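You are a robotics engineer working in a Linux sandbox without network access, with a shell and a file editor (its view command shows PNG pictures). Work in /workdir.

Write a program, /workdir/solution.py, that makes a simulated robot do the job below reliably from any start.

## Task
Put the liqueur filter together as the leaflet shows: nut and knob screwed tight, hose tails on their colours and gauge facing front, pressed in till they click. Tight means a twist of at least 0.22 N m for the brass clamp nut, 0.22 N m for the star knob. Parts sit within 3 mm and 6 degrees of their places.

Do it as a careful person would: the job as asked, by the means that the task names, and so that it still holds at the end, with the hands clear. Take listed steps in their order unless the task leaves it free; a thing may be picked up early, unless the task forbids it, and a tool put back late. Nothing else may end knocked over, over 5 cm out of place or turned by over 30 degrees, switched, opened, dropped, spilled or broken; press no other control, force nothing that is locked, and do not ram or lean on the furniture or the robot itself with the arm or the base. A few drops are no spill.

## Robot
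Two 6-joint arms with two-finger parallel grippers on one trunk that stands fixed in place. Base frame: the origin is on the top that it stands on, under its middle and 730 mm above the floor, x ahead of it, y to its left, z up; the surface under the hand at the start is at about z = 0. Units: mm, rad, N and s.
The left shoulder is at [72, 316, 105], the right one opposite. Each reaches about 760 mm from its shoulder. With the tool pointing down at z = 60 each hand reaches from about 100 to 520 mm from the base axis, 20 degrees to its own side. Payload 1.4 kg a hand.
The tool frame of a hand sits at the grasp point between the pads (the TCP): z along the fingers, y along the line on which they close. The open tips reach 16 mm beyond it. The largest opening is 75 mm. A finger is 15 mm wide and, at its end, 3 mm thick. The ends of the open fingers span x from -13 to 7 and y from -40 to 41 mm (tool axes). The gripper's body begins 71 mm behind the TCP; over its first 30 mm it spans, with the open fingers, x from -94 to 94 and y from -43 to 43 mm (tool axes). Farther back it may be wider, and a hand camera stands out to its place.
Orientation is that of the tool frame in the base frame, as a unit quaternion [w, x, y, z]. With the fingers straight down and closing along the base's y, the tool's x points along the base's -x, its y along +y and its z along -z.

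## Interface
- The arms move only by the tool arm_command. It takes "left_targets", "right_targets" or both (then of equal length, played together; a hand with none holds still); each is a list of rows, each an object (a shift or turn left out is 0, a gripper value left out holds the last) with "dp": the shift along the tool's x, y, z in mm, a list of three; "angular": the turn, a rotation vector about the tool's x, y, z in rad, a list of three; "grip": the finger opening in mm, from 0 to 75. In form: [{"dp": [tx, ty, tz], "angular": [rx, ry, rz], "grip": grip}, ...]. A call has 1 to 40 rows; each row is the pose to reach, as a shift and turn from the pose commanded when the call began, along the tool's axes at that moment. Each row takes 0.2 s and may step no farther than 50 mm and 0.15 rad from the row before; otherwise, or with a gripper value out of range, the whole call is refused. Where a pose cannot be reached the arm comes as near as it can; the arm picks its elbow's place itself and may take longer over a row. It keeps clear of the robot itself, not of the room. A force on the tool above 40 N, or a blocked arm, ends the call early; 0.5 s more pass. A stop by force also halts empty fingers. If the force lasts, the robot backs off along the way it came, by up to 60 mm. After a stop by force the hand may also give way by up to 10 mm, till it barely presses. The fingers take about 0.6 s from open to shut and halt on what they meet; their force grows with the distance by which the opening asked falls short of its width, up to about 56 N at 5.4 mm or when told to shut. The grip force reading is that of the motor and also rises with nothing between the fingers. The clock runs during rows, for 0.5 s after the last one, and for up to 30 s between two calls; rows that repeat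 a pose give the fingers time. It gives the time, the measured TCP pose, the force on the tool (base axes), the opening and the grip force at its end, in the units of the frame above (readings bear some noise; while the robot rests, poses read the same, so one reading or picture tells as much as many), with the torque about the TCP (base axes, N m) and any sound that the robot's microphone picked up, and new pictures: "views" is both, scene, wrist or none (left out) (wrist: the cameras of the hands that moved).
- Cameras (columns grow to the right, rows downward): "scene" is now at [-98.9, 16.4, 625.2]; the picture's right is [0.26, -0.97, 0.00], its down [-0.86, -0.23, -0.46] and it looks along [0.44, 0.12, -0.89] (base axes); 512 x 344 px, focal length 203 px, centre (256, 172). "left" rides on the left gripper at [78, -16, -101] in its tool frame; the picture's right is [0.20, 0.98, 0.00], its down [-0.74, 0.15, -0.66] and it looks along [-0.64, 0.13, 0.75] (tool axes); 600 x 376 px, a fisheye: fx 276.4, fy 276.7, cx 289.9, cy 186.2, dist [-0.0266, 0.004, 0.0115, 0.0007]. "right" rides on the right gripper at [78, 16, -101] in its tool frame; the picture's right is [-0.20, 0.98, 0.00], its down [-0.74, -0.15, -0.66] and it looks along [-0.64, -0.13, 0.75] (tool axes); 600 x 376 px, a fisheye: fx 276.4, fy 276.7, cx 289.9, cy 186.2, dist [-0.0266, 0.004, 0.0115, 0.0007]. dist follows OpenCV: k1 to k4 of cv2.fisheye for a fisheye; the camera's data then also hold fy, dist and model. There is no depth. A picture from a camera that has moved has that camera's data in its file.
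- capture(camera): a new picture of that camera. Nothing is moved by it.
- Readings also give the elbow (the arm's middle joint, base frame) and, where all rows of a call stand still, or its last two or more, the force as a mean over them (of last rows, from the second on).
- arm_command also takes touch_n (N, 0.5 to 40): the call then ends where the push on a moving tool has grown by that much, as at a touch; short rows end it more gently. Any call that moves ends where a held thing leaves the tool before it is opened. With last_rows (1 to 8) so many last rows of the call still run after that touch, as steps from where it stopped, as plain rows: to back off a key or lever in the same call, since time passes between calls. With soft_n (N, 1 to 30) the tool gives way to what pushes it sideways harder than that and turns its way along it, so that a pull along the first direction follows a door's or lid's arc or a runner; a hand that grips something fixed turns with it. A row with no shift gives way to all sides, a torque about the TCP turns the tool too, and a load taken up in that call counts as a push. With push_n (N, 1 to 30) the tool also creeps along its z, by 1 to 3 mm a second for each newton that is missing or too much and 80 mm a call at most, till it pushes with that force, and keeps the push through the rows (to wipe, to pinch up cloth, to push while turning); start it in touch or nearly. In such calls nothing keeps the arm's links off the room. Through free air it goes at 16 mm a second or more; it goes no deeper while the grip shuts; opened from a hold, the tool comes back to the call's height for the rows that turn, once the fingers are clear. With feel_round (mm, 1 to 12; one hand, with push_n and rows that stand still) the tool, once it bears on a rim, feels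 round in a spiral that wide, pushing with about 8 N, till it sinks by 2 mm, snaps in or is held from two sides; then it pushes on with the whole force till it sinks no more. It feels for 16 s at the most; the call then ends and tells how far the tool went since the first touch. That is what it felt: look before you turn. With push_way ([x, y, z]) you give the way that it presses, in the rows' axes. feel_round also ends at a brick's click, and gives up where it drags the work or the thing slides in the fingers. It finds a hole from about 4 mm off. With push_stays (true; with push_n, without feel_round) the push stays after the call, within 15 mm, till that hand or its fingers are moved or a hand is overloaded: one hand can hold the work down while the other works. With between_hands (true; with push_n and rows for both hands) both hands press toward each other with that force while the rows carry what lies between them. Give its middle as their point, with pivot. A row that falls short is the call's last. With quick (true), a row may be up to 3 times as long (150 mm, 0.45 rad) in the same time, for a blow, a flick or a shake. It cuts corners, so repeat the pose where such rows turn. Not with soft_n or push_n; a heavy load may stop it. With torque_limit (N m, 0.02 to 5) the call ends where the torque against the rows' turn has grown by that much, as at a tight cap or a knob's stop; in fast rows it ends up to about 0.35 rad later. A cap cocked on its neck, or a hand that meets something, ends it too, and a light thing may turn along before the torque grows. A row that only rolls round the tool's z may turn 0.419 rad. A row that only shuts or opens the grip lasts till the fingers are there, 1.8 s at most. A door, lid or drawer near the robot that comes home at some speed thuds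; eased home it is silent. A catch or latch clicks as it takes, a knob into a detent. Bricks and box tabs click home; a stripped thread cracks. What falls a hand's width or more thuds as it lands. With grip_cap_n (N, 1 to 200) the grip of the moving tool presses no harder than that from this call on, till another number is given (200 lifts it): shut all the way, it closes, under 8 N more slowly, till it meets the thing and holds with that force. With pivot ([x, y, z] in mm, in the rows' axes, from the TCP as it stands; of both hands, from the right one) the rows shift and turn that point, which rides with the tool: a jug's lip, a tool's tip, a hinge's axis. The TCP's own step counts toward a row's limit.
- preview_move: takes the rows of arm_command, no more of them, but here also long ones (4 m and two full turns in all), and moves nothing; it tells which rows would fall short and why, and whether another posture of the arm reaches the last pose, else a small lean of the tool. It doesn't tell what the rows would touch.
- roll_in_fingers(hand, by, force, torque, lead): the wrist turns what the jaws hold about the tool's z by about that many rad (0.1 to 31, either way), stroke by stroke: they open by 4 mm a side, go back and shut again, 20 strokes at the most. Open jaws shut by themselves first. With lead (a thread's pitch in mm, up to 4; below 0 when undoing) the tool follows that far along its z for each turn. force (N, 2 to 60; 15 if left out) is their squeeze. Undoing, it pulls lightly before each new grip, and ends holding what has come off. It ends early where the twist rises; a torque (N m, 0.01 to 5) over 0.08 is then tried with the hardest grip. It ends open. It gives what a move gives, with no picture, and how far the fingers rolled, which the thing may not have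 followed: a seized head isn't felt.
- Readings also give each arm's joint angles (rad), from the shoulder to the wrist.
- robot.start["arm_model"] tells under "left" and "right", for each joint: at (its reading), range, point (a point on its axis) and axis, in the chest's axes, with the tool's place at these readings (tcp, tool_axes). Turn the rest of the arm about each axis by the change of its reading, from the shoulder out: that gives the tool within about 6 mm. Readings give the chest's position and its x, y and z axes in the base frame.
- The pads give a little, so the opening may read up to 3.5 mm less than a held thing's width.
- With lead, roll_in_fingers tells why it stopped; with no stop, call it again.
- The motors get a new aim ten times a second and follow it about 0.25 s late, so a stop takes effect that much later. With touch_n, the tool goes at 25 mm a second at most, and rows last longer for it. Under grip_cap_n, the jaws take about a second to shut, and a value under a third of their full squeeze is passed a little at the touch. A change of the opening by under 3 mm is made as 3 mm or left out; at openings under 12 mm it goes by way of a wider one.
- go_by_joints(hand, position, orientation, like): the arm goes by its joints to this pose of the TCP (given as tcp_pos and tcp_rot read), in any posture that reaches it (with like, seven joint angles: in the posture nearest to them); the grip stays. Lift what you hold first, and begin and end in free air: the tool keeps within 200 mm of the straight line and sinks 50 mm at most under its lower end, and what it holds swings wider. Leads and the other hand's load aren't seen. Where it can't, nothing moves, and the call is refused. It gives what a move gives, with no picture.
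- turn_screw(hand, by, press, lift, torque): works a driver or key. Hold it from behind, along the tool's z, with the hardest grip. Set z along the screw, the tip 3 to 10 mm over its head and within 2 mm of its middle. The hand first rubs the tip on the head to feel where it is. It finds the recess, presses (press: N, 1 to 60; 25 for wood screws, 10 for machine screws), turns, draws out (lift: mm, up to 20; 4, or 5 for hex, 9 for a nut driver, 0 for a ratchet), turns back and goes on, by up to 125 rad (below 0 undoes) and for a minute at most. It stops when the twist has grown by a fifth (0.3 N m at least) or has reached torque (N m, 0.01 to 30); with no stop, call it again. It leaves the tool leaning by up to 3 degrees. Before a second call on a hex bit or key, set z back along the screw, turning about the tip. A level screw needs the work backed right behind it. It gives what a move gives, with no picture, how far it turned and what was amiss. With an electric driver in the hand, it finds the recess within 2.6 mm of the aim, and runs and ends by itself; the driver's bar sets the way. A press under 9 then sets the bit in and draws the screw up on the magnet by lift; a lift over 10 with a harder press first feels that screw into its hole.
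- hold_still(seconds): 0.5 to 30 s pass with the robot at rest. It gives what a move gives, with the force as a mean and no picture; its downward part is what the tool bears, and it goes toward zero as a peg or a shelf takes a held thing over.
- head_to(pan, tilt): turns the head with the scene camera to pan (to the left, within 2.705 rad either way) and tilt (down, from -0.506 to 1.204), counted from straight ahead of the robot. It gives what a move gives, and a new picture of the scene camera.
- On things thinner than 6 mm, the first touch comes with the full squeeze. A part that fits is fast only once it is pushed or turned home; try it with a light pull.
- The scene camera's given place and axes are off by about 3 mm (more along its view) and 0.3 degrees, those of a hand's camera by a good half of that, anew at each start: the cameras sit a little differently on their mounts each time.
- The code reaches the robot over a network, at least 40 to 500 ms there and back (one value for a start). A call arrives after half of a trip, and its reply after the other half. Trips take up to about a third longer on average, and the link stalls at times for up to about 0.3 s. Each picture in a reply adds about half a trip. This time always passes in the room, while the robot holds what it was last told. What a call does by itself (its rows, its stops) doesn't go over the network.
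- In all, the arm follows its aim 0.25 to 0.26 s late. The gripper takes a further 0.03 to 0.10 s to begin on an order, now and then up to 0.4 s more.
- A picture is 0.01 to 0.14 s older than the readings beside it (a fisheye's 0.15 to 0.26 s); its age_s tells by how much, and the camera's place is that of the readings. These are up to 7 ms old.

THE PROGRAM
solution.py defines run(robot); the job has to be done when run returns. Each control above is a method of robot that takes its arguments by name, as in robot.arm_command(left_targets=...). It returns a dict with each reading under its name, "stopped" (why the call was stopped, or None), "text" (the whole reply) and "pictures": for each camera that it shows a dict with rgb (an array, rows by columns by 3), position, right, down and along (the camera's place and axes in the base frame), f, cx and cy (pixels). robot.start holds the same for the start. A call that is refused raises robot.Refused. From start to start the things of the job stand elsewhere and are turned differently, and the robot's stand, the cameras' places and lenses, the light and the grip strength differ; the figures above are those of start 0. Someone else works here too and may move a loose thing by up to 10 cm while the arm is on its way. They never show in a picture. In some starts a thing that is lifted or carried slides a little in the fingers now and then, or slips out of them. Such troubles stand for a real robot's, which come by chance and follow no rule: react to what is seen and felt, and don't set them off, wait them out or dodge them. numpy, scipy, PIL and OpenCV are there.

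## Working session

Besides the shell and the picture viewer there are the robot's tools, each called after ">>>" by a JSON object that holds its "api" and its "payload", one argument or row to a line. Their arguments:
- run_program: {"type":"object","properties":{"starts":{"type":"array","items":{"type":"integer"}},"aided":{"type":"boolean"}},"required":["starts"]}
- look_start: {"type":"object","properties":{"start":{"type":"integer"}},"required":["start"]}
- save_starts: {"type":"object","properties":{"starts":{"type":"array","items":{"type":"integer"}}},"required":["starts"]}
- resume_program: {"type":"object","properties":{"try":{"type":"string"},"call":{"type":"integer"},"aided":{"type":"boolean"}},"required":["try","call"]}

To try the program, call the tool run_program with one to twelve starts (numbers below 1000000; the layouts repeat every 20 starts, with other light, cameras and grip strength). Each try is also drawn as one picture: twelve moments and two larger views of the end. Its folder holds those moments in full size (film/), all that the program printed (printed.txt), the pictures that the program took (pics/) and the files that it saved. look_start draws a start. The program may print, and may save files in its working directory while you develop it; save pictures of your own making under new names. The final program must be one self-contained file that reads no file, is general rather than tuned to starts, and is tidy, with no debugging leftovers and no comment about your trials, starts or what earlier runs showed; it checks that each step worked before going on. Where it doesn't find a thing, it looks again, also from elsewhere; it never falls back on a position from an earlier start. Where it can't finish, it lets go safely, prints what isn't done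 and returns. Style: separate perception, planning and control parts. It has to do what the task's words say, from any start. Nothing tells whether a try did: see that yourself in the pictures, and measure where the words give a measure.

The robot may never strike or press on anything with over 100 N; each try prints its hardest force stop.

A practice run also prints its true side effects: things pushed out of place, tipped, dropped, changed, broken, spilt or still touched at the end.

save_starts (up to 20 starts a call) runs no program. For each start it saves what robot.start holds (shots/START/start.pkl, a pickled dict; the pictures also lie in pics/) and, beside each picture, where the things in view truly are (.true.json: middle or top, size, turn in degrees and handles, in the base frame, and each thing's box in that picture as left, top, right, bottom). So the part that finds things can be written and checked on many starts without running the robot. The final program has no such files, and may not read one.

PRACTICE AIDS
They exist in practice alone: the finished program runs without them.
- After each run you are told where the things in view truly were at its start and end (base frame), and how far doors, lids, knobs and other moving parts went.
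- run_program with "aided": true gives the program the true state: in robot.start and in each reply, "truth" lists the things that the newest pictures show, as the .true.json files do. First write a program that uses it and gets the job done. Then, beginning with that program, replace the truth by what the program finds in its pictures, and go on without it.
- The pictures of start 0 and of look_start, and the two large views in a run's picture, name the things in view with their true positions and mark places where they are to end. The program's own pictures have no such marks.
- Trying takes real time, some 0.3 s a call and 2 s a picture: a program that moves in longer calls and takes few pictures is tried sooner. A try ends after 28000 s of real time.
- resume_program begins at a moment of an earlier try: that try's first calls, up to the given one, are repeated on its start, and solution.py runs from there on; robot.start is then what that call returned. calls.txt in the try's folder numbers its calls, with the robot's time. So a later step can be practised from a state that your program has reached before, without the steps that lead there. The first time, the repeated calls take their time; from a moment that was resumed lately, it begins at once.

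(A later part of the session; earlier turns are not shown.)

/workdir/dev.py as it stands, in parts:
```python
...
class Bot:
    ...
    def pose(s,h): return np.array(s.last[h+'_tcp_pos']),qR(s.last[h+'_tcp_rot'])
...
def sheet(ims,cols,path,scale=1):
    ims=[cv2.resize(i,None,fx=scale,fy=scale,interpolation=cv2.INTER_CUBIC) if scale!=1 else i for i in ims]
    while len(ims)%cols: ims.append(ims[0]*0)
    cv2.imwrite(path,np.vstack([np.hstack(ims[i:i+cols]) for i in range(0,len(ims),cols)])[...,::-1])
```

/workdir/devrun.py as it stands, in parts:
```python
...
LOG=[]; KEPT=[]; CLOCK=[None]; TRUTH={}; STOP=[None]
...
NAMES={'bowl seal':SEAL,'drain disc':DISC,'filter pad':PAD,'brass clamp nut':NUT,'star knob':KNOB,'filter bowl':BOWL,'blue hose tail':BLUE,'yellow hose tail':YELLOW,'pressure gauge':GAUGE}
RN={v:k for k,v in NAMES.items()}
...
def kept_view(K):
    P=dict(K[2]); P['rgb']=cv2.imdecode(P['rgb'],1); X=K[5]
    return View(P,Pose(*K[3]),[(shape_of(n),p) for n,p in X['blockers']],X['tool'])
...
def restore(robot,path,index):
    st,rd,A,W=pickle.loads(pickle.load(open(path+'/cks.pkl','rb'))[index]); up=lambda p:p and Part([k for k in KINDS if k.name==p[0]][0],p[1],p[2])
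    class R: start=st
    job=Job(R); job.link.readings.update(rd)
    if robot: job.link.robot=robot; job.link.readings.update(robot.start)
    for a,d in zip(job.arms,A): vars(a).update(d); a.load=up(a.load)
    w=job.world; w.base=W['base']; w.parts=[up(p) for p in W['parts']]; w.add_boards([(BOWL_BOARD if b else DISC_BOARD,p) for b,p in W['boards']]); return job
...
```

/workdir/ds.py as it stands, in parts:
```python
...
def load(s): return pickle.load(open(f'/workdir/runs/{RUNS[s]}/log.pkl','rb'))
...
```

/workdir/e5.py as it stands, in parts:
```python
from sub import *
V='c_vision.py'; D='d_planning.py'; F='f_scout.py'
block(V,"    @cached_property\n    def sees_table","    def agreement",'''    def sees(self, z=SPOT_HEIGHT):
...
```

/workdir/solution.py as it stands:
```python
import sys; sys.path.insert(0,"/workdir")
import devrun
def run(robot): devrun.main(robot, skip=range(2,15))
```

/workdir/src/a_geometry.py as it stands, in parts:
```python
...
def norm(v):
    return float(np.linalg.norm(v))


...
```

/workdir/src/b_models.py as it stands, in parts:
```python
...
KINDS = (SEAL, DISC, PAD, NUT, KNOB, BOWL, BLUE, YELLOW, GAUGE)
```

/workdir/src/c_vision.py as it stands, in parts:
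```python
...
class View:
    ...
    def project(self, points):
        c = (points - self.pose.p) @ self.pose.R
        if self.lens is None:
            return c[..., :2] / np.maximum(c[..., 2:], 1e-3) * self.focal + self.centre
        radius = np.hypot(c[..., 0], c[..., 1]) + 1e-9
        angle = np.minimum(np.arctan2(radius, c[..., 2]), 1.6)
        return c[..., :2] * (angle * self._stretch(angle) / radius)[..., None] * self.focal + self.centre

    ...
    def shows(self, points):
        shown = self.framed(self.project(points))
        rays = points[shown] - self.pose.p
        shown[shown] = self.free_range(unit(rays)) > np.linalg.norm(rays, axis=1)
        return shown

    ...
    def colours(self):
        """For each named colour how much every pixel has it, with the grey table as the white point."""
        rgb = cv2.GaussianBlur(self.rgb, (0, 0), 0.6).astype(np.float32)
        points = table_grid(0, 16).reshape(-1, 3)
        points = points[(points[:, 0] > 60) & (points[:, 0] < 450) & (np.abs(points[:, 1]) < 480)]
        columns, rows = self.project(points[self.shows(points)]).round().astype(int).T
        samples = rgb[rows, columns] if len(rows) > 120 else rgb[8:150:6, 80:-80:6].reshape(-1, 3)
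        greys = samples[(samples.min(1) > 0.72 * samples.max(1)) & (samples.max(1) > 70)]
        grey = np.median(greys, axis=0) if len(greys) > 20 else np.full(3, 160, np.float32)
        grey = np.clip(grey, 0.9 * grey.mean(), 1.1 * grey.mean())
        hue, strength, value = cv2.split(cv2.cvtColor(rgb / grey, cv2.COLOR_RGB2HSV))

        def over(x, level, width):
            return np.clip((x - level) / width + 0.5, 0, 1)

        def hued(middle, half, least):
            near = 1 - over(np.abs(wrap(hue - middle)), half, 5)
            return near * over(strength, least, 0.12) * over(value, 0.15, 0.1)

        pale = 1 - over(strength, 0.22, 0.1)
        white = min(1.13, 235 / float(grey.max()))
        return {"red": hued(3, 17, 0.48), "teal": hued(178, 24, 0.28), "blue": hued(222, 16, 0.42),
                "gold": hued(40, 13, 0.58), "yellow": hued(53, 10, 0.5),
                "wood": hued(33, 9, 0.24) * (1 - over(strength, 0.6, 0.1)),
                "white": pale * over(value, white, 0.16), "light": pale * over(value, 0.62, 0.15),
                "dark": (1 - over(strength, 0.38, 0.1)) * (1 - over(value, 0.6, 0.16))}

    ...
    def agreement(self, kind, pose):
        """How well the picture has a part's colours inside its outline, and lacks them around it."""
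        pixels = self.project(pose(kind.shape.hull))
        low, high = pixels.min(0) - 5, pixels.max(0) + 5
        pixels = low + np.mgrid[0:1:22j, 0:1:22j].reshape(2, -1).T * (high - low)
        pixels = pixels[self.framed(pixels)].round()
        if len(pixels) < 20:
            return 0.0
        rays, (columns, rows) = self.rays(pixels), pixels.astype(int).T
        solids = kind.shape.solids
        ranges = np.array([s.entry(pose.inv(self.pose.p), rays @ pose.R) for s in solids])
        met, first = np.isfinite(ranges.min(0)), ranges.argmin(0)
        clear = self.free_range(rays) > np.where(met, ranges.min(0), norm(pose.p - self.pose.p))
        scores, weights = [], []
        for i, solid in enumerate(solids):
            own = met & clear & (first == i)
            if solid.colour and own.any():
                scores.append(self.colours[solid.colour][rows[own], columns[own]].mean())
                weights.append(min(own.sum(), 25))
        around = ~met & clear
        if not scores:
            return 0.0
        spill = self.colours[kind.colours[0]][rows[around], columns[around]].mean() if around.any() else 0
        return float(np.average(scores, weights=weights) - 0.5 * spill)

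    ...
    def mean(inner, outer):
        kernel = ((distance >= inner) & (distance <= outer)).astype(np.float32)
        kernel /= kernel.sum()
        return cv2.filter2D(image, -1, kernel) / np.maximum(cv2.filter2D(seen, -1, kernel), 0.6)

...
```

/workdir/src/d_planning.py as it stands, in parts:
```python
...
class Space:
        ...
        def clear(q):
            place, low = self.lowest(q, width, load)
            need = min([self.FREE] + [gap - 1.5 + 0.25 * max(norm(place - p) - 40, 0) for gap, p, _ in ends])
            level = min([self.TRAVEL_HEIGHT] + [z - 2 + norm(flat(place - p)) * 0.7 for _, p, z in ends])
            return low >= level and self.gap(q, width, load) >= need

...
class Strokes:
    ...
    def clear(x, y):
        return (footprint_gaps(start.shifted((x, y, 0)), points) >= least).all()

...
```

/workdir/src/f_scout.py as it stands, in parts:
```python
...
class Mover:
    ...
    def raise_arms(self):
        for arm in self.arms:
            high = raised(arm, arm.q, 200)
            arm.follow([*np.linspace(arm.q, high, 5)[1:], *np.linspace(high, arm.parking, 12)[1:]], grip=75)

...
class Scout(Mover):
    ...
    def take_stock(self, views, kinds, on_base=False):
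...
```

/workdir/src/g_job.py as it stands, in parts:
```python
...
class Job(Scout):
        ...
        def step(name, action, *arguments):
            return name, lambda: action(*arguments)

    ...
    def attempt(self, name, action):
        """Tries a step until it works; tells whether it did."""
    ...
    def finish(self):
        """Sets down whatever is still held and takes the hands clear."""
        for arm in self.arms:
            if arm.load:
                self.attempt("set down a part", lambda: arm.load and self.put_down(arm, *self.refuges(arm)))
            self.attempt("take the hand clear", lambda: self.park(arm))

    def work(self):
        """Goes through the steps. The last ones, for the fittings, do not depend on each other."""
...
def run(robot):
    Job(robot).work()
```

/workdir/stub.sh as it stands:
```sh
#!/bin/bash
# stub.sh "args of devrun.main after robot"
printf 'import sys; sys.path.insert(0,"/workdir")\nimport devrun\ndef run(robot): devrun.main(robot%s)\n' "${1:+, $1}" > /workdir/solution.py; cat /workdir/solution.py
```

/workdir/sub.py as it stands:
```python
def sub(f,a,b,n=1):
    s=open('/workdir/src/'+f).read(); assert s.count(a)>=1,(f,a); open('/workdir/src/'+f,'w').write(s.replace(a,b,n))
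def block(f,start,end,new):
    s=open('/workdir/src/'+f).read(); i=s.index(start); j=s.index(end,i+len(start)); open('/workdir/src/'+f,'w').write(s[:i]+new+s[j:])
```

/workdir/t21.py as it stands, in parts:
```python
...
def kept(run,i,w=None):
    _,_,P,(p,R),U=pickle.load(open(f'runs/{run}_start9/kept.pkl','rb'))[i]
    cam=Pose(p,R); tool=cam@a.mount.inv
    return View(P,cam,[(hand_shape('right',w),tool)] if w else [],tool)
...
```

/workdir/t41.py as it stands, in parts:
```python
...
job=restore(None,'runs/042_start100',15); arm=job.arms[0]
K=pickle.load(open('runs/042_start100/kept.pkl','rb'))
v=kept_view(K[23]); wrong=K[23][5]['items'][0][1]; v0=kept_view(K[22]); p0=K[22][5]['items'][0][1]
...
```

```bash
cd /workdir && cat src/g_job.py
```

```text
from f_scout import *
# ======================================================================================
# The job
# ======================================================================================


class Job(Scout):
    """The leaflet's steps, each with its checks and its retries."""

    TRIES, TWIST = 9, 0.45
    ASIDES = (0, 1.8, -1.8, 0, 3.2, -3.2)

    def __init__(self, robot):
        super().__init__(robot)
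        self.shunned, self.last_seen = [], {}

    # ---------------------------------------------------------------- getting ready

    def bring_base(self):
        """Slides the base by its sleeve to where the hands can work on it from above."""
        world = self.world
        for _ in range(5):
            shift, gain = base_shift(world, self.arms)
            note("spot", world.base.p, world.base.yaw, shift, gain)
            if gain < 1.2:
                return
            arm, R = haul_grip(world, self.arms, world.base.p + shift)
            self.park(arm.other)
            ready = arm.joints(sleeve_hold(world.base.p, R).shifted(-R[:, 2] * 80), 0)
            self.see_base(self.look(arm, self.travel(arm, ready, 50)))
            arm.settle(sleeve_hold(world.base.p, R), 1.5)
            arm.squeeze(200)
            arm.haul(sleeve_hold(world.base.p + shift + unit(shift) * 8, R))
            world.move_base(Pose(arm.pose((-4, 0, -6)), world.base.R))
            arm.release(60)
            arm.line(arm.pose.shifted(-R[:, 2] * 60 + UP * 60), 25)
            self.park(arm)
            world.move_base(self.locate_base())

    # ---------------------------------------------------------------- taking and putting down

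    def grip(self, move):
        """Shuts the fingers on a part, guided by the hand's camera."""
        arm, part, grasp = move.arm, move.part, move.grasp

        def target(back=0.0):
            return part.pose @ grasp.tool @ Pose(-UP * back)

        self.park(arm.other)
        self.shunned.append((arm, target()))
        self.see_part(self.look(arm, self.travel(arm, arm.joints(target(APPROACH), 0), grasp.opening)), part, 10)
        self.see_part(self.look(arm, arm.settle(target(26), 3, views="wrist")), part, 6)
        skim = 2.0 * (Space(self.world, arm).over_floor(target(), grasp.opening) < 2)
        arm.line(target().shifted(-UP * skim), 5, dither=True)
        held, arrived = arm.pose.inv @ part.pose, norm(arm.pose.p - target().p) < 7
        note("at", arm.pose.minus(target()) * DEG)
        if arrived:
            arm.squeeze(part.kind.squeeze)
        note("width", arm.width, arm.reading("grip_force"))
        if not arrived or not -7 < arm.width - grasp.width < 4:
            arm.release(grasp.opening)
            self.withdraw(arm)
            raise self.world.lose(part, "the fingers missed")
        self.world.parts.remove(part)
        part.pose, arm.load, arm.held_width = centred(held, grasp), part, arm.width
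        self.shunned.pop()

    def take(self, move):
        arm = move.arm
        self.grip(move)
        reply = arm.line(arm.pose.shifted(UP * 25), 10, rest=1, views="wrist")
        if reply["short"] or not self.see_load(arm, self.look(arm, reply)):
            raise Trouble(f"the {move.part.kind.name} did not come up with the hand")

    def let_go(self, arm, pose, mounted):
        """Opens the hand and takes it away; the load is noted at a pose. Gives the view of it."""
        part = arm.load
        arm.release(opened(arm.held_width + 2))
        part.pose, part.mounted = pose, mounted
        self.world.parts.append(part)
        return self.look(arm, self.withdraw(arm), part)

    def hover(self, arm, pose, height):
        """Brings the load to a little more than a height over a pose."""
        tool = pose.shifted(UP * height) @ arm.load.pose.inv
        q = arm.joints(tool, -0.02)
        self.park(arm.other)
        return self.travel(arm, None if q is None else raised(arm, q, tool.p[2] + 12))

    def way_to(self, arm, goal):
        """How the load, as it is held, can be brought to a goal; or None."""
        spaces = (Space(self.world, arm, other_parked=True, slack=slack) for slack in (0, 1))
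        return next(filter(None, (placing(space, arm.load.pose, arm.held_width, goal) for space in spaces)), None)

    def put_down(self, arm, *goals):
        """Sets the load on the table or stands it in a port: at the first of some goals that it can get to."""
        part = arm.load
        goal, way = next(((goal, way) for goal in goals for way in [self.way_to(arm, goal)] if way), (None, None))
        if not way:
            raise Trouble(f"the {part.kind.name} cannot be put down as it is held")
        if goal.on_base:
            self.enter_port(arm, way.seat, goal.entry)
        else:
            self.see_load(arm, self.look(arm, self.hover(arm, way.seat, goal.entry)))
            arm.settle(way.seat.shifted(UP * (way.release + 12)) @ part.pose.inv, 2)
            arm.carry(way.seat.shifted(UP * (way.release - 2)), 3, dither=True)
        self.see_part(self.let_go(arm, arm.pose @ part.pose, False), part, 8)
        part.pose = squared(part.kind, part.pose)

    def refuges(self, arm):
        """The goals at which a hand can get rid of its load, the best first."""
        world, part = self.world, arm.load
        goals = [stand_goal(world, part)] * (part.kind in FITTINGS)
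        for lies, drop in ((part.kind.lies, 9), ([(arm.pose @ part.pose).R, hand_turn(0, 10) @ part.pose.R], 24)):
            goals.append(Goal(table_seats(world, [arm], part, lies), 40, drop, on_base=False))
        return goals

    def next_move(self, kind, goal):
        """Finds a part of a kind and plans its next move toward a goal."""
        world = self.world
        if kind in self.last_seen or not world.loose(kind):
            self.search(kind, self.last_seen.pop(kind, None))
        if not world.loose(kind):
            raise Trouble(f"the {kind.name} is nowhere to be seen")
        planners = (Planner(world, self.arms, self.shunned, slack) for slack in (0, 0.6))
        move = next(filter(None, (planner.next_move(world.loose(kind), goal) for planner in planners)), None)
        if not move:
            raise world.lose(world.loose(kind)[0], "no hand can take")
        note("plan", kind.name, move.part.middle, move.arm.hand, move.cost, move.grasp.family, move.grasp.opening, "direct" if move.goal is goal else "stand" if move.goal.on_base else "table")
        return move

    def fetch(self, kind, goal):
        """Gets a part into a hand so that it can go to its goal. Gives the arm and the way."""
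        for _ in range(6):
            for arm in self.arms:
                if arm.load:
                    way = arm.load.kind is kind and self.way_to(arm, goal)
                    if way:
                        return arm, way
                    self.put_down(arm, *self.refuges(arm))
            move = self.next_move(kind, goal)
            self.take(move)
            if move.goal is not goal:
                self.put_down(move.arm, move.goal, *self.refuges(move.arm))
        raise Trouble(f"no grasp of the {kind.name} would do")

    def line_up(self, arm, seat, height, reply=None, aside=0.0, tolerance=1.0):
        """Steers the load by sight to a height over a seat on the base; gives the seat as last seen.

        The camera is least sure of how far away the seat is, so a new try aims a little nearer or farther.
        """
        def aimed(reply):
            seen = self.aim(arm, reply, seat)
            return seen.shifted(unit(flat(seen.p - arm.pose(arm.mount.p))) * aside)

        load, seen = arm.load, aimed(reply)
        for _ in range(4):
            reply = arm.settle(seen.shifted(UP * height) @ load.pose.inv, tries=1, views="wrist")
            if reply["short"]:
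                raise Trouble(f"the hand with the {load.kind.name} was stopped")
            seen = aimed(reply)
            off = (arm.pose @ load.pose).minus(seen.shifted(UP * height))
            note("off", off * DEG)
            if norm(off[:2]) < tolerance and abs(off[2]) < 2.5 and norm(off[3:]) < 0.04:
                break
        return seen

    # ---------------------------------------------------------------- the steps

    def stack(self, kind, height, drop):
        """Lets a part down over the rod."""
        world, goal = self.world, rod_goal(height, drop)
        if kind in self.last_seen and self.find_on_rod(kind, height):
            return
        hanging = [part for part in world.loose(kind) if norm(flat(part.pose.p - world.base.p)) < 9]
        if hanging:
            move = Planner(world, self.arms, self.shunned, 0.6).direct(hanging[0], goal)
            if not move:
                raise Trouble(f"no hand can free the {kind.name} on the rod")
            self.grip(move)
            arm = move.arm
            arm.stir(arm.pose.shifted(-UP * 4), 4, 4)
        else:
            arm, way = self.fetch(kind, goal)
            self.thread_on(arm, way, goal.entry)
        part = arm.load
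        if not self.is_seated(self.let_go(arm, world.base @ Pose(UP * height), True), part):
            raise world.lose(part, "the rod does not show")

    def thread_on(self, arm, way, entry):
        """Takes the load down along the rod, stirring it past the sleeve's shoulder, where it could catch."""
        def sinks_to(z):
            held = part.pose
            reply = arm.line(tool.shifted(UP * z), 5, dither=True, views="wrist")
            if reply["stopped"] and not arm.holds():
                raise Trouble(f"the {kind.name} slipped out of the hand")
            seen = self.see_load(arm, self.look(arm, reply))
            lag = (arm.pose @ part.pose).p[2] - seat.p[2] - z
            note("down", z, lag, between(held.axis, part.pose.axis), arm.reading("ft_force"))
            return seen and lag < 4 and between(held.axis, part.pose.axis) < 5

        part, kind = arm.load, arm.load.kind
        reply = self.hover(arm, self.world.base @ way.seat, entry)
        seat = self.line_up(arm, way.seat, entry, reply, tolerance=1.0 if kind is NUT else 1.6)
        try:
            top = 42 if kind in (SEAL, BOWL) else entry
            if top < entry:
                arm.carry(seat.shifted(UP * top), 8, dither=True)
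                seat = self.line_up(arm, way.seat, top)
            tool, shoulder = seat @ part.pose.inv, SLEEVE_TOP - way.seat.p[2]
            if top - 22 > way.release and not sinks_to(top - 22):
                raise Trouble(f"the {kind.name} caught on the rod")
            if kind in STACK and way.release < shoulder:
                arm.line(tool.shifted(UP * (shoulder + 4)), 5, dither=True)
                arm.stir(tool.shifted(UP * max(shoulder - 4, way.release)), 4, min(7, shoulder + 3 - way.release))
            sinks_to(way.release)
        except Trouble:
            arm.line(arm.pose.shifted(UP * (seat.p[2] + entry - (arm.pose @ part.pose).p[2])), 10)
            raise

    def find_on_rod(self, kind, height):
        """Tells whether a missing part has come to rest at its place; takes note if it hangs higher on the rod."""
        world = self.world
        part = Part(kind, world.base @ Pose(UP * height), True)
        if norm(flat(self.last_seen[kind] - part.pose.p)) > 70:
            return False
        views = self.look_at(world.base.p, (-12, 12))
        if not views or not all([self.is_seated(view, part) for view in views]):
            fits = [track(view, part, world.base @ Pose(UP * z)) for view in views for z in (SLEEVE_TOP, THREAD_TOP)]
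            note("hanging", [(round(fit.score, 2), world.base.inv(fit.pose.p)) for fit in fits])
            fits = [fit for fit in fits if fit.score > 0.55 and fit.pose.p[2] > height + 2.5 and kind in STACK]
            if not fits:
                return False
            part = Part(kind, squared(kind, max(fits, key=lambda fit: fit.score).pose))
        world.parts.append(part)
        del self.last_seen[kind]
        return part.mounted

    def start_knob(self):
        """Sets the knob on the rod's end and turns it until its thread holds."""
        goal = rod_goal(KNOB_SEAT, THREAD_TRAVEL, 70)
        arm, way = self.fetch(KNOB, goal)
        reply = self.hover(arm, self.world.base @ way.seat, goal.entry)
        for aside in self.ASIDES:
            seat, reply = self.line_up(arm, way.seat, goal.entry, reply, aside, 0.8), None
            arm.carry(seat.shifted(UP * 4), 1.5, dither=True)
            start, middle = arm.pose, arm.pose(arm.load.pose.p)
            note("knob at", middle - seat.p)
            path = [arm.joints(start.turned(spin(UP, -angle), middle), -0.04) for angle in range(5, 71, 5)]
            arm.follow([arm.q] + [q for q in path if q is not None], 30, push=-UP * 6)
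            if not arm.gives_to_pull(6):
                self.let_go(arm, self.world.base @ Pose(UP * (KNOB_SEAT + THREAD_TRAVEL)), True)
                return
            arm.line(arm.pose.shifted(UP * 6), 5)
        raise Trouble("the knob's thread did not take")

    def tighten(self, kind, seat, height, depth):
        """Screws a part down stroke by stroke, held at a height and so deep between the pads, till it is tight."""
        world, part = self.world, self.world.mounted(kind)[0]
        strokes = plan_strokes(world, self.arms, world.base(UP * height), depth)
        arm = strokes.arm
        note("strokes", arm.hand, strokes.pitch, strokes.sweep)
        self.park(arm.other)
        ready = raised(arm, arm.joints(strokes.tool(0), 0), height + 35)
        strokes.point = self.see_base(self.look(arm, self.travel(arm, ready, 58)))(UP * height)
        arm.settle(strokes.tool(0), 1.0)
        tight = False
        for _ in range(int(3600 / (2 * strokes.sweep))):
            arm.follow(strokes.arc(strokes.sweep), 40)
            arm.squeeze(15)
            if not 30 < arm.width < 44:
                break
            stopped = arm.follow(strokes.arc(-strokes.sweep, strokes.sweep / 90), 30, torque_limit=0.2)["stopped"]
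            note("stroke", round(strokes.angle), arm.width, stopped, arm.reading("ft_force"), arm.reading("wrist_torque")[2])
            arm.stay(grip=52)
            tight = bool(stopped) and self.pull_tight(strokes)
            if tight:
                break
        arm.release(58)
        arm.follow(strokes.arc(0), 40)
        self.withdraw(arm)
        if not tight:
            raise Trouble(f"the {kind.name} did not get tight")
        part.pose = world.base @ Pose(UP * seat)

    def pull_tight(self, strokes):
        """Turns on in small steps with the hardest grip; tells whether the wanted twist was reached."""
        arm, half = strokes.arm, min(strokes.sweep, 30)
        arm.follow(strokes.arc(half + 6), 40)
        idle = arm.follow(strokes.arc(half), 10, rest=2)[arm.hand + "_wrist_torque"][2]
        arm.squeeze(200)
        for angle in np.arange(half - 2, -half, -2.0):
            arm.follow([arm.joints(strokes.tool(angle), -0.1)], rest=2)
            twist = arm.reading("wrist_torque")[2] - max(idle, 0)
            note("twist", round(strokes.angle, 1), idle, twist, arm.width)
            if twist > self.TWIST:
                break
        arm.relax()
        arm.stay(grip=52)
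        return twist > self.TWIST

    def enter_port(self, arm, seat, entry):
        """Brings the held fitting's spigot into its port. Gives the seat as it was seen."""
        def height():
            return (arm.pose @ arm.load.pose).p[2] - seen.p[2]

        arm.squeeze(200)
        reply = self.hover(arm, self.world.base @ seat, entry)
        for aside in self.ASIDES:
            seen, reply = self.line_up(arm, seat, 17, reply, aside, 0.8), None
            arm.carry(seen.shifted(UP * 3), 1.2, dither=True)
            note("entered", height())
            if height() > 6:
                arm.carry(seen.shifted(UP * 6), 2, push=-UP * 9, rest=2)
                arm.relax()
                note("pushed", height())
            if height() < 8:
                return seen
            arm.carry(seen.shifted(UP * 19), 4)
        raise Trouble(f"the {arm.load.kind.name} did not enter its port")

    def plug(self, kind):
        """Presses a fitting into its port till it clicks."""
        goal = port_goal(kind)
        arm, way = self.fetch(kind, goal)
        part, clicks = arm.load, self.link.clicks
        seat = self.enter_port(arm, way.seat, goal.entry)
        for force in (6, 12, 17, 22, 27, 31, 35):
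            if self.link.clicks == clicks:
                arm.line(seat @ part.pose.inv, 3, push=-UP * force, rest=2)
                note("press", force, (arm.pose @ part.pose).minus(seat) * DEG, arm.reading("ft_force"))
        arm.relax()
        if self.link.clicks == clicks:
            arm.line(arm.pose.shifted(UP * 25), 5)
            raise Trouble(f"the {kind.name} did not click")
        self.is_seated(self.let_go(arm, self.world.base @ way.seat, True), part)

    def steps(self):
        """What is to be done, in the leaflet's order."""
        def step(name, action, *arguments):
            return name, lambda: action(*arguments)

        steps = [step("find the parts", self.survey), step("draw the base near", self.bring_base),
                 step("lay in the seal", self.stack, SEAL, DECK, 32)]
        for i, (kind, height) in enumerate(zip(STACK, STACK_HEIGHTS)):
            steps.append(step(f"stack {kind.name} {i // 2 + 1}", self.stack, kind, height, max(SLEEVE_TOP + 2 - height, 4)))
        steps += [step("put on the clamp nut", self.stack, NUT, NUT_SEAT + THREAD_TRAVEL + 2, 6),
                  step("tighten the clamp nut", self.tighten, NUT, NUT_SEAT, NUT_SEAT + 11, 8),
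                  step("put on the bowl", self.stack, BOWL, BOWL_SEAT, 4),
                  step("start the star knob", self.start_knob),
                  step("tighten the star knob", self.tighten, KNOB, KNOB_SEAT, KNOB_SEAT + 20, -3)]
        return steps + [step(f"press in the {kind.name}", self.plug, kind) for kind in FITTINGS]

    # ---------------------------------------------------------------- when things go wrong

    def recover(self, trouble):
        """Takes note of what was lost, gets the hands clear and checks where the base stands."""
        if isinstance(trouble, Lost):
            self.last_seen[trouble.kind] = trouble.place
        for arm in self.arms:
            if arm.push.any():
                arm.relax()
            if arm.load and not arm.holds():
                self.last_seen[arm.load.kind] = arm.pose.p
                arm.load, arm.sag = None, np.zeros(6)
            self.park(arm)
        if self.world.base:
            base = self.locate_base()
            if norm(base.p - self.world.base.p) > 10 or abs(wrap(base.yaw - self.world.base.yaw)) > 5:
                self.world.move_base(base)

    def attempt(self, name, action):
        """Tries a step until it works; tells whether it did."""
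        trouble = None
        for _ in range(self.TRIES):
            try:
                if trouble:
                    self.recover(trouble)
                action()
                return True
            except Exception as new:
                trouble = new
                print(f"{name}: {trouble}")
                note("TROUBLE", name, trouble if isinstance(trouble, Trouble) else "CRASH " + TB())
        return False

    def finish(self):
        """Sets down whatever is still held and takes the hands clear."""
        for arm in self.arms:
            if arm.load:
                self.attempt("set down a part", lambda: arm.load and self.put_down(arm, *self.refuges(arm)))
            self.attempt("take the hand clear", lambda: self.park(arm))

    def work(self):
        """Goes through the steps. The last ones, for the fittings, do not depend on each other."""
        steps, undone = self.steps(), []
        self.raise_arms()
        for i, (name, action) in enumerate(steps):
            blocked = i - len(undone) < len(steps) - len(FITTINGS) and undone
            if blocked or not self.attempt(name, action):
                undone.append(name)
        self.finish()
        print("Not done: " + ", ".join(undone) if undone else "The filter is put together.")


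def run(robot):
    Job(robot).work()
```

```bash
cd /workdir && cat lg.sh show.py build.py sub.py; grep -n "yellow" runs/042_start100/log.txt | head -20; python3 -c "
import pickle
T=pickle.load(open('truth0.pkl','rb'))
print(type(T)); 
for x in T[0]: print(x if not isinstance(x,dict) else {k:v for k,v in x.items() if k in('name','centre','yaw','tilt')})
" | head -40
```

```text
#!/bin/bash
# lg.sh RUN : summary of troubles
for d in /workdir/runs/$1_start*; do echo "== $(basename $d) $(tail -1 $d/printed.txt) $(grep END $d/log.txt)"; grep -E "TROUBLE|CRASH|STOPPED|Error" $d/log.txt | cut -c1-${2:-150} | head -${3:-8}; done
"""show.py RUN pics [cols size crop]: sheet of kept pictures with overlays"""
import sys,glob,pickle,cv2,numpy as np; sys.path.insert(0,"/workdir/src")
from dev import sheet
def show(specs,cols=4,size=400,R=None,marks=True):
    ims=[]
    for spec in specs.split('+'):
        run,idx=spec.split(':'); d=sorted(glob.glob(f'/workdir/runs/{run.replace("s","_start")}'))[-1]; K=pickle.load(open(d+'/kept.pkl','rb'))
        for i in (range(len(K)) if idx=='all' else [j for a in idx.split(',') for j in (range(int(a.split('-')[0]),min(len(K),int(a.split('-')[-1])+1)))]):
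            _,tag,P,_,U=K[i][:5]; rgb=cv2.imdecode(P['rgb'],1); A=np.vstack(U) if U and sum(map(len,U)) else None
            c=(A.min(0)+A.max(0))/2 if A is not None else np.array([290,200.]); r=R or (max(50,(A.max(0)-A.min(0)).max()*.8) if A is not None else 190)
            k=size/2/r; M=np.array([[k,0,size/2-k*c[0]],[0,k,size/2-k*c[1]]]); im=cv2.warpAffine(rgb,M,(size,size),flags=cv2.INTER_CUBIC)
            if A is not None and marks:
                for u in A[::2]*k+M[:,2]: cv2.circle(im,tuple((u*4).round().astype(int)),3,(255,0,255),-1,cv2.LINE_AA,2)
            cv2.putText(im,f'{run}:{i} {tag}',(3,14),0,.45,(255,255,0),1,cv2.LINE_AA); ims.append(im)
    sheet(ims,min(cols,len(ims)),'/workdir/v/a.png')
if __name__=='__main__':
    a=sys.argv[1:]; show(a[0],*[int(x) for x in a[1:]])
"""Joins src/*.py into one file without the development notes."""
import ast,re,sys,glob
HEAD='''"""Puts the liqueur filter together as its leaflet shows.

Geometry and models describe the robot and the parts. Perception fits those models to the cameras'
pictures. Planning chooses grasps and free ways. Control moves the soft arms. The job goes through
the leaflet's steps, checks each one and tries again where it did not work.
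"""
'''
def strip(src):
    tree=ast.parse(src); drop=set()
    def dev(n):
        if isinstance(n,ast.Expr) and isinstance(n.value,ast.Call) and getattr(n.value.func,'id','') in('note','keep'): return True
        return isinstance(n,(ast.For,ast.If)) and not n.orelse and all(dev(m) for m in n.body)
    for n in ast.walk(tree):
        if dev(n) or isinstance(n,ast.ImportFrom) and n.names[0].name=='*': drop|=set(range(n.lineno,n.end_lineno+1))
    return '\n'.join(l for i,l in enumerate(src.split('\n'),1) if i not in drop).strip('\n')
out=HEAD+'\n\n\n'.join(strip(open(f).read()) for f in sorted(glob.glob('/workdir/src/[a-g]_*.py')))+'\n'
assert not re.search(r'\b(note|keep)\(|\bDEG\b',out); compile(out,'solution.py','exec')
open(sys.argv[1] if len(sys.argv)>1 else '/workdir/solution.py','w').write(out); print(len(out.split('\n')),'lines')
def sub(f,a,b,n=1):
    s=open('/workdir/src/'+f).read(); assert s.count(a)>=1,(f,a); open('/workdir/src/'+f,'w').write(s.replace(a,b,n))
def block(f,start,end,new):
    s=open('/workdir/src/'+f).read(); i=s.index(start); j=s.index(end,i+len(start)); open('/workdir/src/'+f,'w').write(s[:i]+new+s[j:])
43:   61 rate yellow tail [ 212.8 -145.    31.3] 0 0.59 7
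44:   61 rate yellow tail [483.4 617.   17.7] 81 0.60 4
45:   61 rate yellow tail [438.2 472.3  16.9] 82 0.43 7
46:   61 rate yellow tail [ 220.5 -159.1   14.8] 93 0.11 7
47:   61 rate yellow tail [505.3 536.6  20.7] 84 0.22 5
48:   61 found yellow tail [(([481.4, 615.5,  19. ]), 81)]
128:  326 STEP 17 press in the yellow tail t=325.9
129:  326 TROUBLE press in the yellow tail the blue tail cannot be put down as it is held
131:  330 TROUBLE press in the yellow tail the blue tail cannot be put down as it is held
133:  333 TROUBLE press in the yellow tail the blue tail cannot be put down as it is held
135:  337 TROUBLE press in the yellow tail the blue tail cannot be put down as it is held
137:  341 TROUBLE press in the yellow tail the blue tail cannot be put down as it is held
139:  344 TROUBLE press in the yellow tail the blue tail cannot be put down as it is held
141:  348 TROUBLE press in the yellow tail the blue tail cannot be put down as it is held
143:  351 TROUBLE press in the yellow tail the blue tail cannot be put down as it is held
145:  355 TROUBLE press in the yellow tail the blue tail cannot be put down as it is held
<class 'dict'>
{'name': 'filter base', 'centre': [303.0, 155.0, 81.0], 'yaw': -98.0, 'tilt': 0}
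{'name': 'drain disc', 'centre': [362.0, 519.0, 13.0], 'yaw': 88.0, 'tilt': 0}
{'name': 'filter pad', 'centre': [287.0, 522.0, 18.0], 'yaw': 88.0, 'tilt': 0}
{'name': 'drain disc', 'centre': [358.0, 430.0, 13.0], 'yaw': 88.0, 'tilt': 0}
{'name': 'filter pad', 'centre': [284.0, 432.0, 18.0], 'yaw': 88.0, 'tilt': 0}
{'name': 'drain disc', 'centre': [355.0, 340.0, 13.0], 'yaw': 88.0, 'tilt': 0}
{'name': 'filter pad', 'centre': [280.0, 343.0, 18.0], 'yaw': 88.0, 'tilt': 0}
{'name': 'drain disc', 'centre': [56.0, 467.0, 5.0], 'yaw': -107.0, 'tilt': 0}
{'name': 'bowl seal', 'centre': [322.0, -73.0, 19.0], 'yaw': 94.0, 'tilt': 0}
{'name': 'filter bowl', 'centre': [395.0, -250.0, 60.0], 'yaw': -129.0, 'tilt': 0}
{'name': 'brass clamp nut', 'centre': [209.0, 435.0, 15.0], 'yaw': 88.0, 'tilt': 0}
{'name': 'star knob', 'centre': [205.0, 345.0, 21.0], 'yaw': 88.0, 'tilt': 0}
{'name': 'blue hose tail', 'centre': [207.0, -73.0, 33.0], 'yaw': -86.0, 'tilt': 0}
{'name': 'yellow hose tail', 'centre': [211.0, -143.0, 33.0], 'yaw': -86.0, 'tilt': 0}
{'name': 'pressure gauge', 'centre': [216.0, -212.0, 44.0], 'yaw': -86.0, 'tilt': 0}
{'name': 'disc board', 'centre': [284.0, 432.0, 11.0], 'yaw': -92.0, 'tilt': 0}
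```

```bash
cd /workdir && cat > t42.py <<'E'
import devrun; from devrun import *
K=pickle.load(open('runs/042_start100/kept.pkl','rb'))
V=[kept_view(k) for k in K[:22]]
from dev import sheet
ims=[]
for name,p in (('false',vec(483,617,17)),('false2',vec(438,472,17)),('true',vec(212,-145,31))):
  for i,v in enumerate(V):
    if v.shows(p[None])[0]:
        c=v.project(p[None])[0]; k=3; M=np.array([[k,0,100-k*c[0]],[0,k,100-k*c[1]]]); im=cv2.warpAffine(v.rgb,M,(200,200),flags=cv2.INTER_CUBIC)
        cv2.putText(im,f'{name} {i} {norm(p-v.pose.p):.0f}',(3,14),0,.45,(255,0,255),1); ims.append(im)
sheet(ims,7,'v/a.png')
T=pickle.load(open('truth0.pkl','rb'))
xs=np.array([x['centre'] for t in T.values() for x in t if x['name'] in NAMES]); print(xs.min(0),xs.max(0))
print(sorted({x['name'] for t in T.values() for x in t}))
E
python3 t42.py
```

```text
[  -1. -599.    5.] [473. 553.  60.]
['blue hose tail', 'bowl board', 'bowl seal', 'brass clamp nut', 'disc board', 'drain disc', 'filter base', 'filter bowl', 'filter leaflet', 'filter pad', 'lemon print tea towel', 'pressure gauge', 'star knob', 'yellow hose tail']
```

View /workdir/v/a.png

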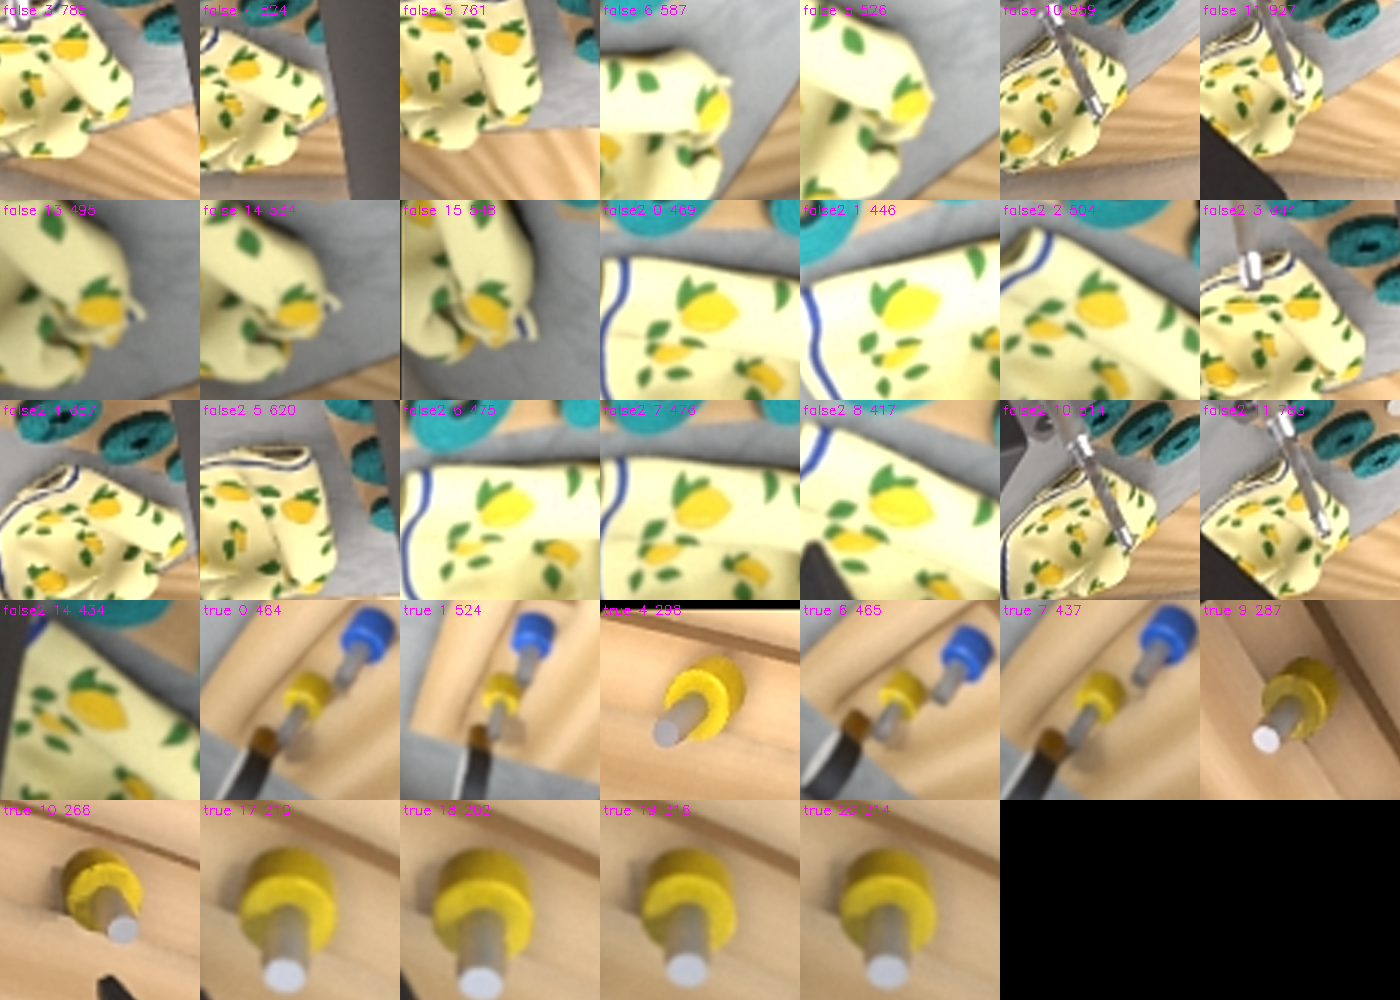

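```bash
cd /workdir && python3 - <<'E'
from sub import *
sub('c_vision.py','''"gold": hued(40, 13, 0.58), "yellow": hued(53, 10, 0.5),''','''"gold": hued(40, 13, 0.58), "yellow": hued(53, 10, 0.5), "green": hued(108, 30, 0.35),''')
sub('c_vision.py','''        """How well the picture has a part's colours inside its outline, and lacks them around it."""''','''        """How well the picture has a part's colours inside its outline, and lacks them around it.

        No part is green, so green close by tells of a print, like that on the tea towel.
        """''')
sub('c_vision.py','''        return float(np.average(scores, weights=weights) - 0.5 * spill)''','''        printed = self.colours["green"][rows, columns].mean()
        return float(np.average(scores, weights=weights) - 0.5 * spill - 3 * printed)''')
E
cat > t43.py <<'E'
import devrun,sys; from devrun import *
T=pickle.load(open('truth0.pkl','rb'))
for r in sys.argv[1:]:
    d='runs/'+r.replace('s','_start'); n=int(r.split('s')[1])%20
    K=pickle.load(open(d+'/kept.pkl','rb')); V=[kept_view(k) for k in K if k[0]==K[0][0]]
    job=restore(None,d,1); w=job.world; w.parts=[]; LOG.clear(); t=time.time()
    job.take_stock(V,KINDS)
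    print(r,len(V),'%.0f s'%(time.time()-t))
    for k in KINDS:
        tr=[vec(*x['centre']) for x in T[n] if x['name']==RN[k]]
        es=[round(min(norm(p.middle-c) for c in tr)) for p in w.parts if p.kind is k]
        rs=sorted([float(l.split(']')[1].split()[1]) for l in LOG if 'rate '+k.name in l],reverse=True)
        print('  ',k.name,es,rs[:k.count+2])
E
python3 t43.py 042s100 042s104 042s119 | cut -c1-120
```

```text
042s100 17 88 s
   seal [5] [0.73]
   drain disc [4, 2, 2, 3] [0.88, 0.84, 0.82, 0.81]
   filter pad [3, 6, 3] [0.82, 0.81, 0.81, 0.74]
   clamp nut [2] [0.81]
   star knob [3] [0.84, 0.0]
   bowl [17] [0.59, 0.53, 0.14]
   blue tail [3] [0.75]
   yellow tail [3] [0.7, 0.42, 0.33]
   gauge [4] [0.79, 0.11, 0.1]
042s104 20 78 s
   seal [3] [0.84]
   drain disc [1, 2, 3, 2] [0.89, 0.86, 0.84, 0.82]
   filter pad [1, 1, 1] [0.82, 0.81, 0.8]
   clamp nut [1] [0.85]
   star knob [1] [0.82]
   bowl [2] [0.61, 0.14, 0.07]
   blue tail [3] [0.66, 0.56]
   yellow tail [4] [0.72, 0.63, 0.24]
   gauge [3] [0.78, 0.0]
042s119 13 63 s
   seal [5] [0.83]
   drain disc [1, 5, 5] [0.88, 0.85, 0.75]
   filter pad [2, 3, 2] [0.82, 0.77, 0.7]
   clamp nut [4] [0.56]
   star knob [10] [0.57, 0.26, 0.0]
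   bowl [5] [0.58, 0.39, 0.28]
   blue tail [12] [0.74, 0.74]
   yellow tail [3] [0.58, 0.0]
   gauge [3] [0.76, 0.3]
```

```bash
cd /workdir && python3 - <<'E'
from sub import *
block('g_job.py','    def work(self):','def run(robot)','''    def work(self):
        """Goes through the steps. Each needs those before it, except that no fitting needs another."""
        steps = self.steps()
        ordered, free = steps[:-len(FITTINGS)], steps[-len(FITTINGS):]
        self.raise_arms()
        done = list(takewhile(lambda step: self.attempt(*step), ordered))
        if done == ordered:
            done += [step for step in free if self.attempt(*step)]
        self.finish()
        undone = [step[0] for step in steps if step not in done]
        print("Not done: " + ", ".join(undone) if undone else "The filter is put together.")


''')
E
./stub.sh
```

```text
import sys; sys.path.insert(0,"/workdir")
import devrun
def run(robot): devrun.main(robot)
```

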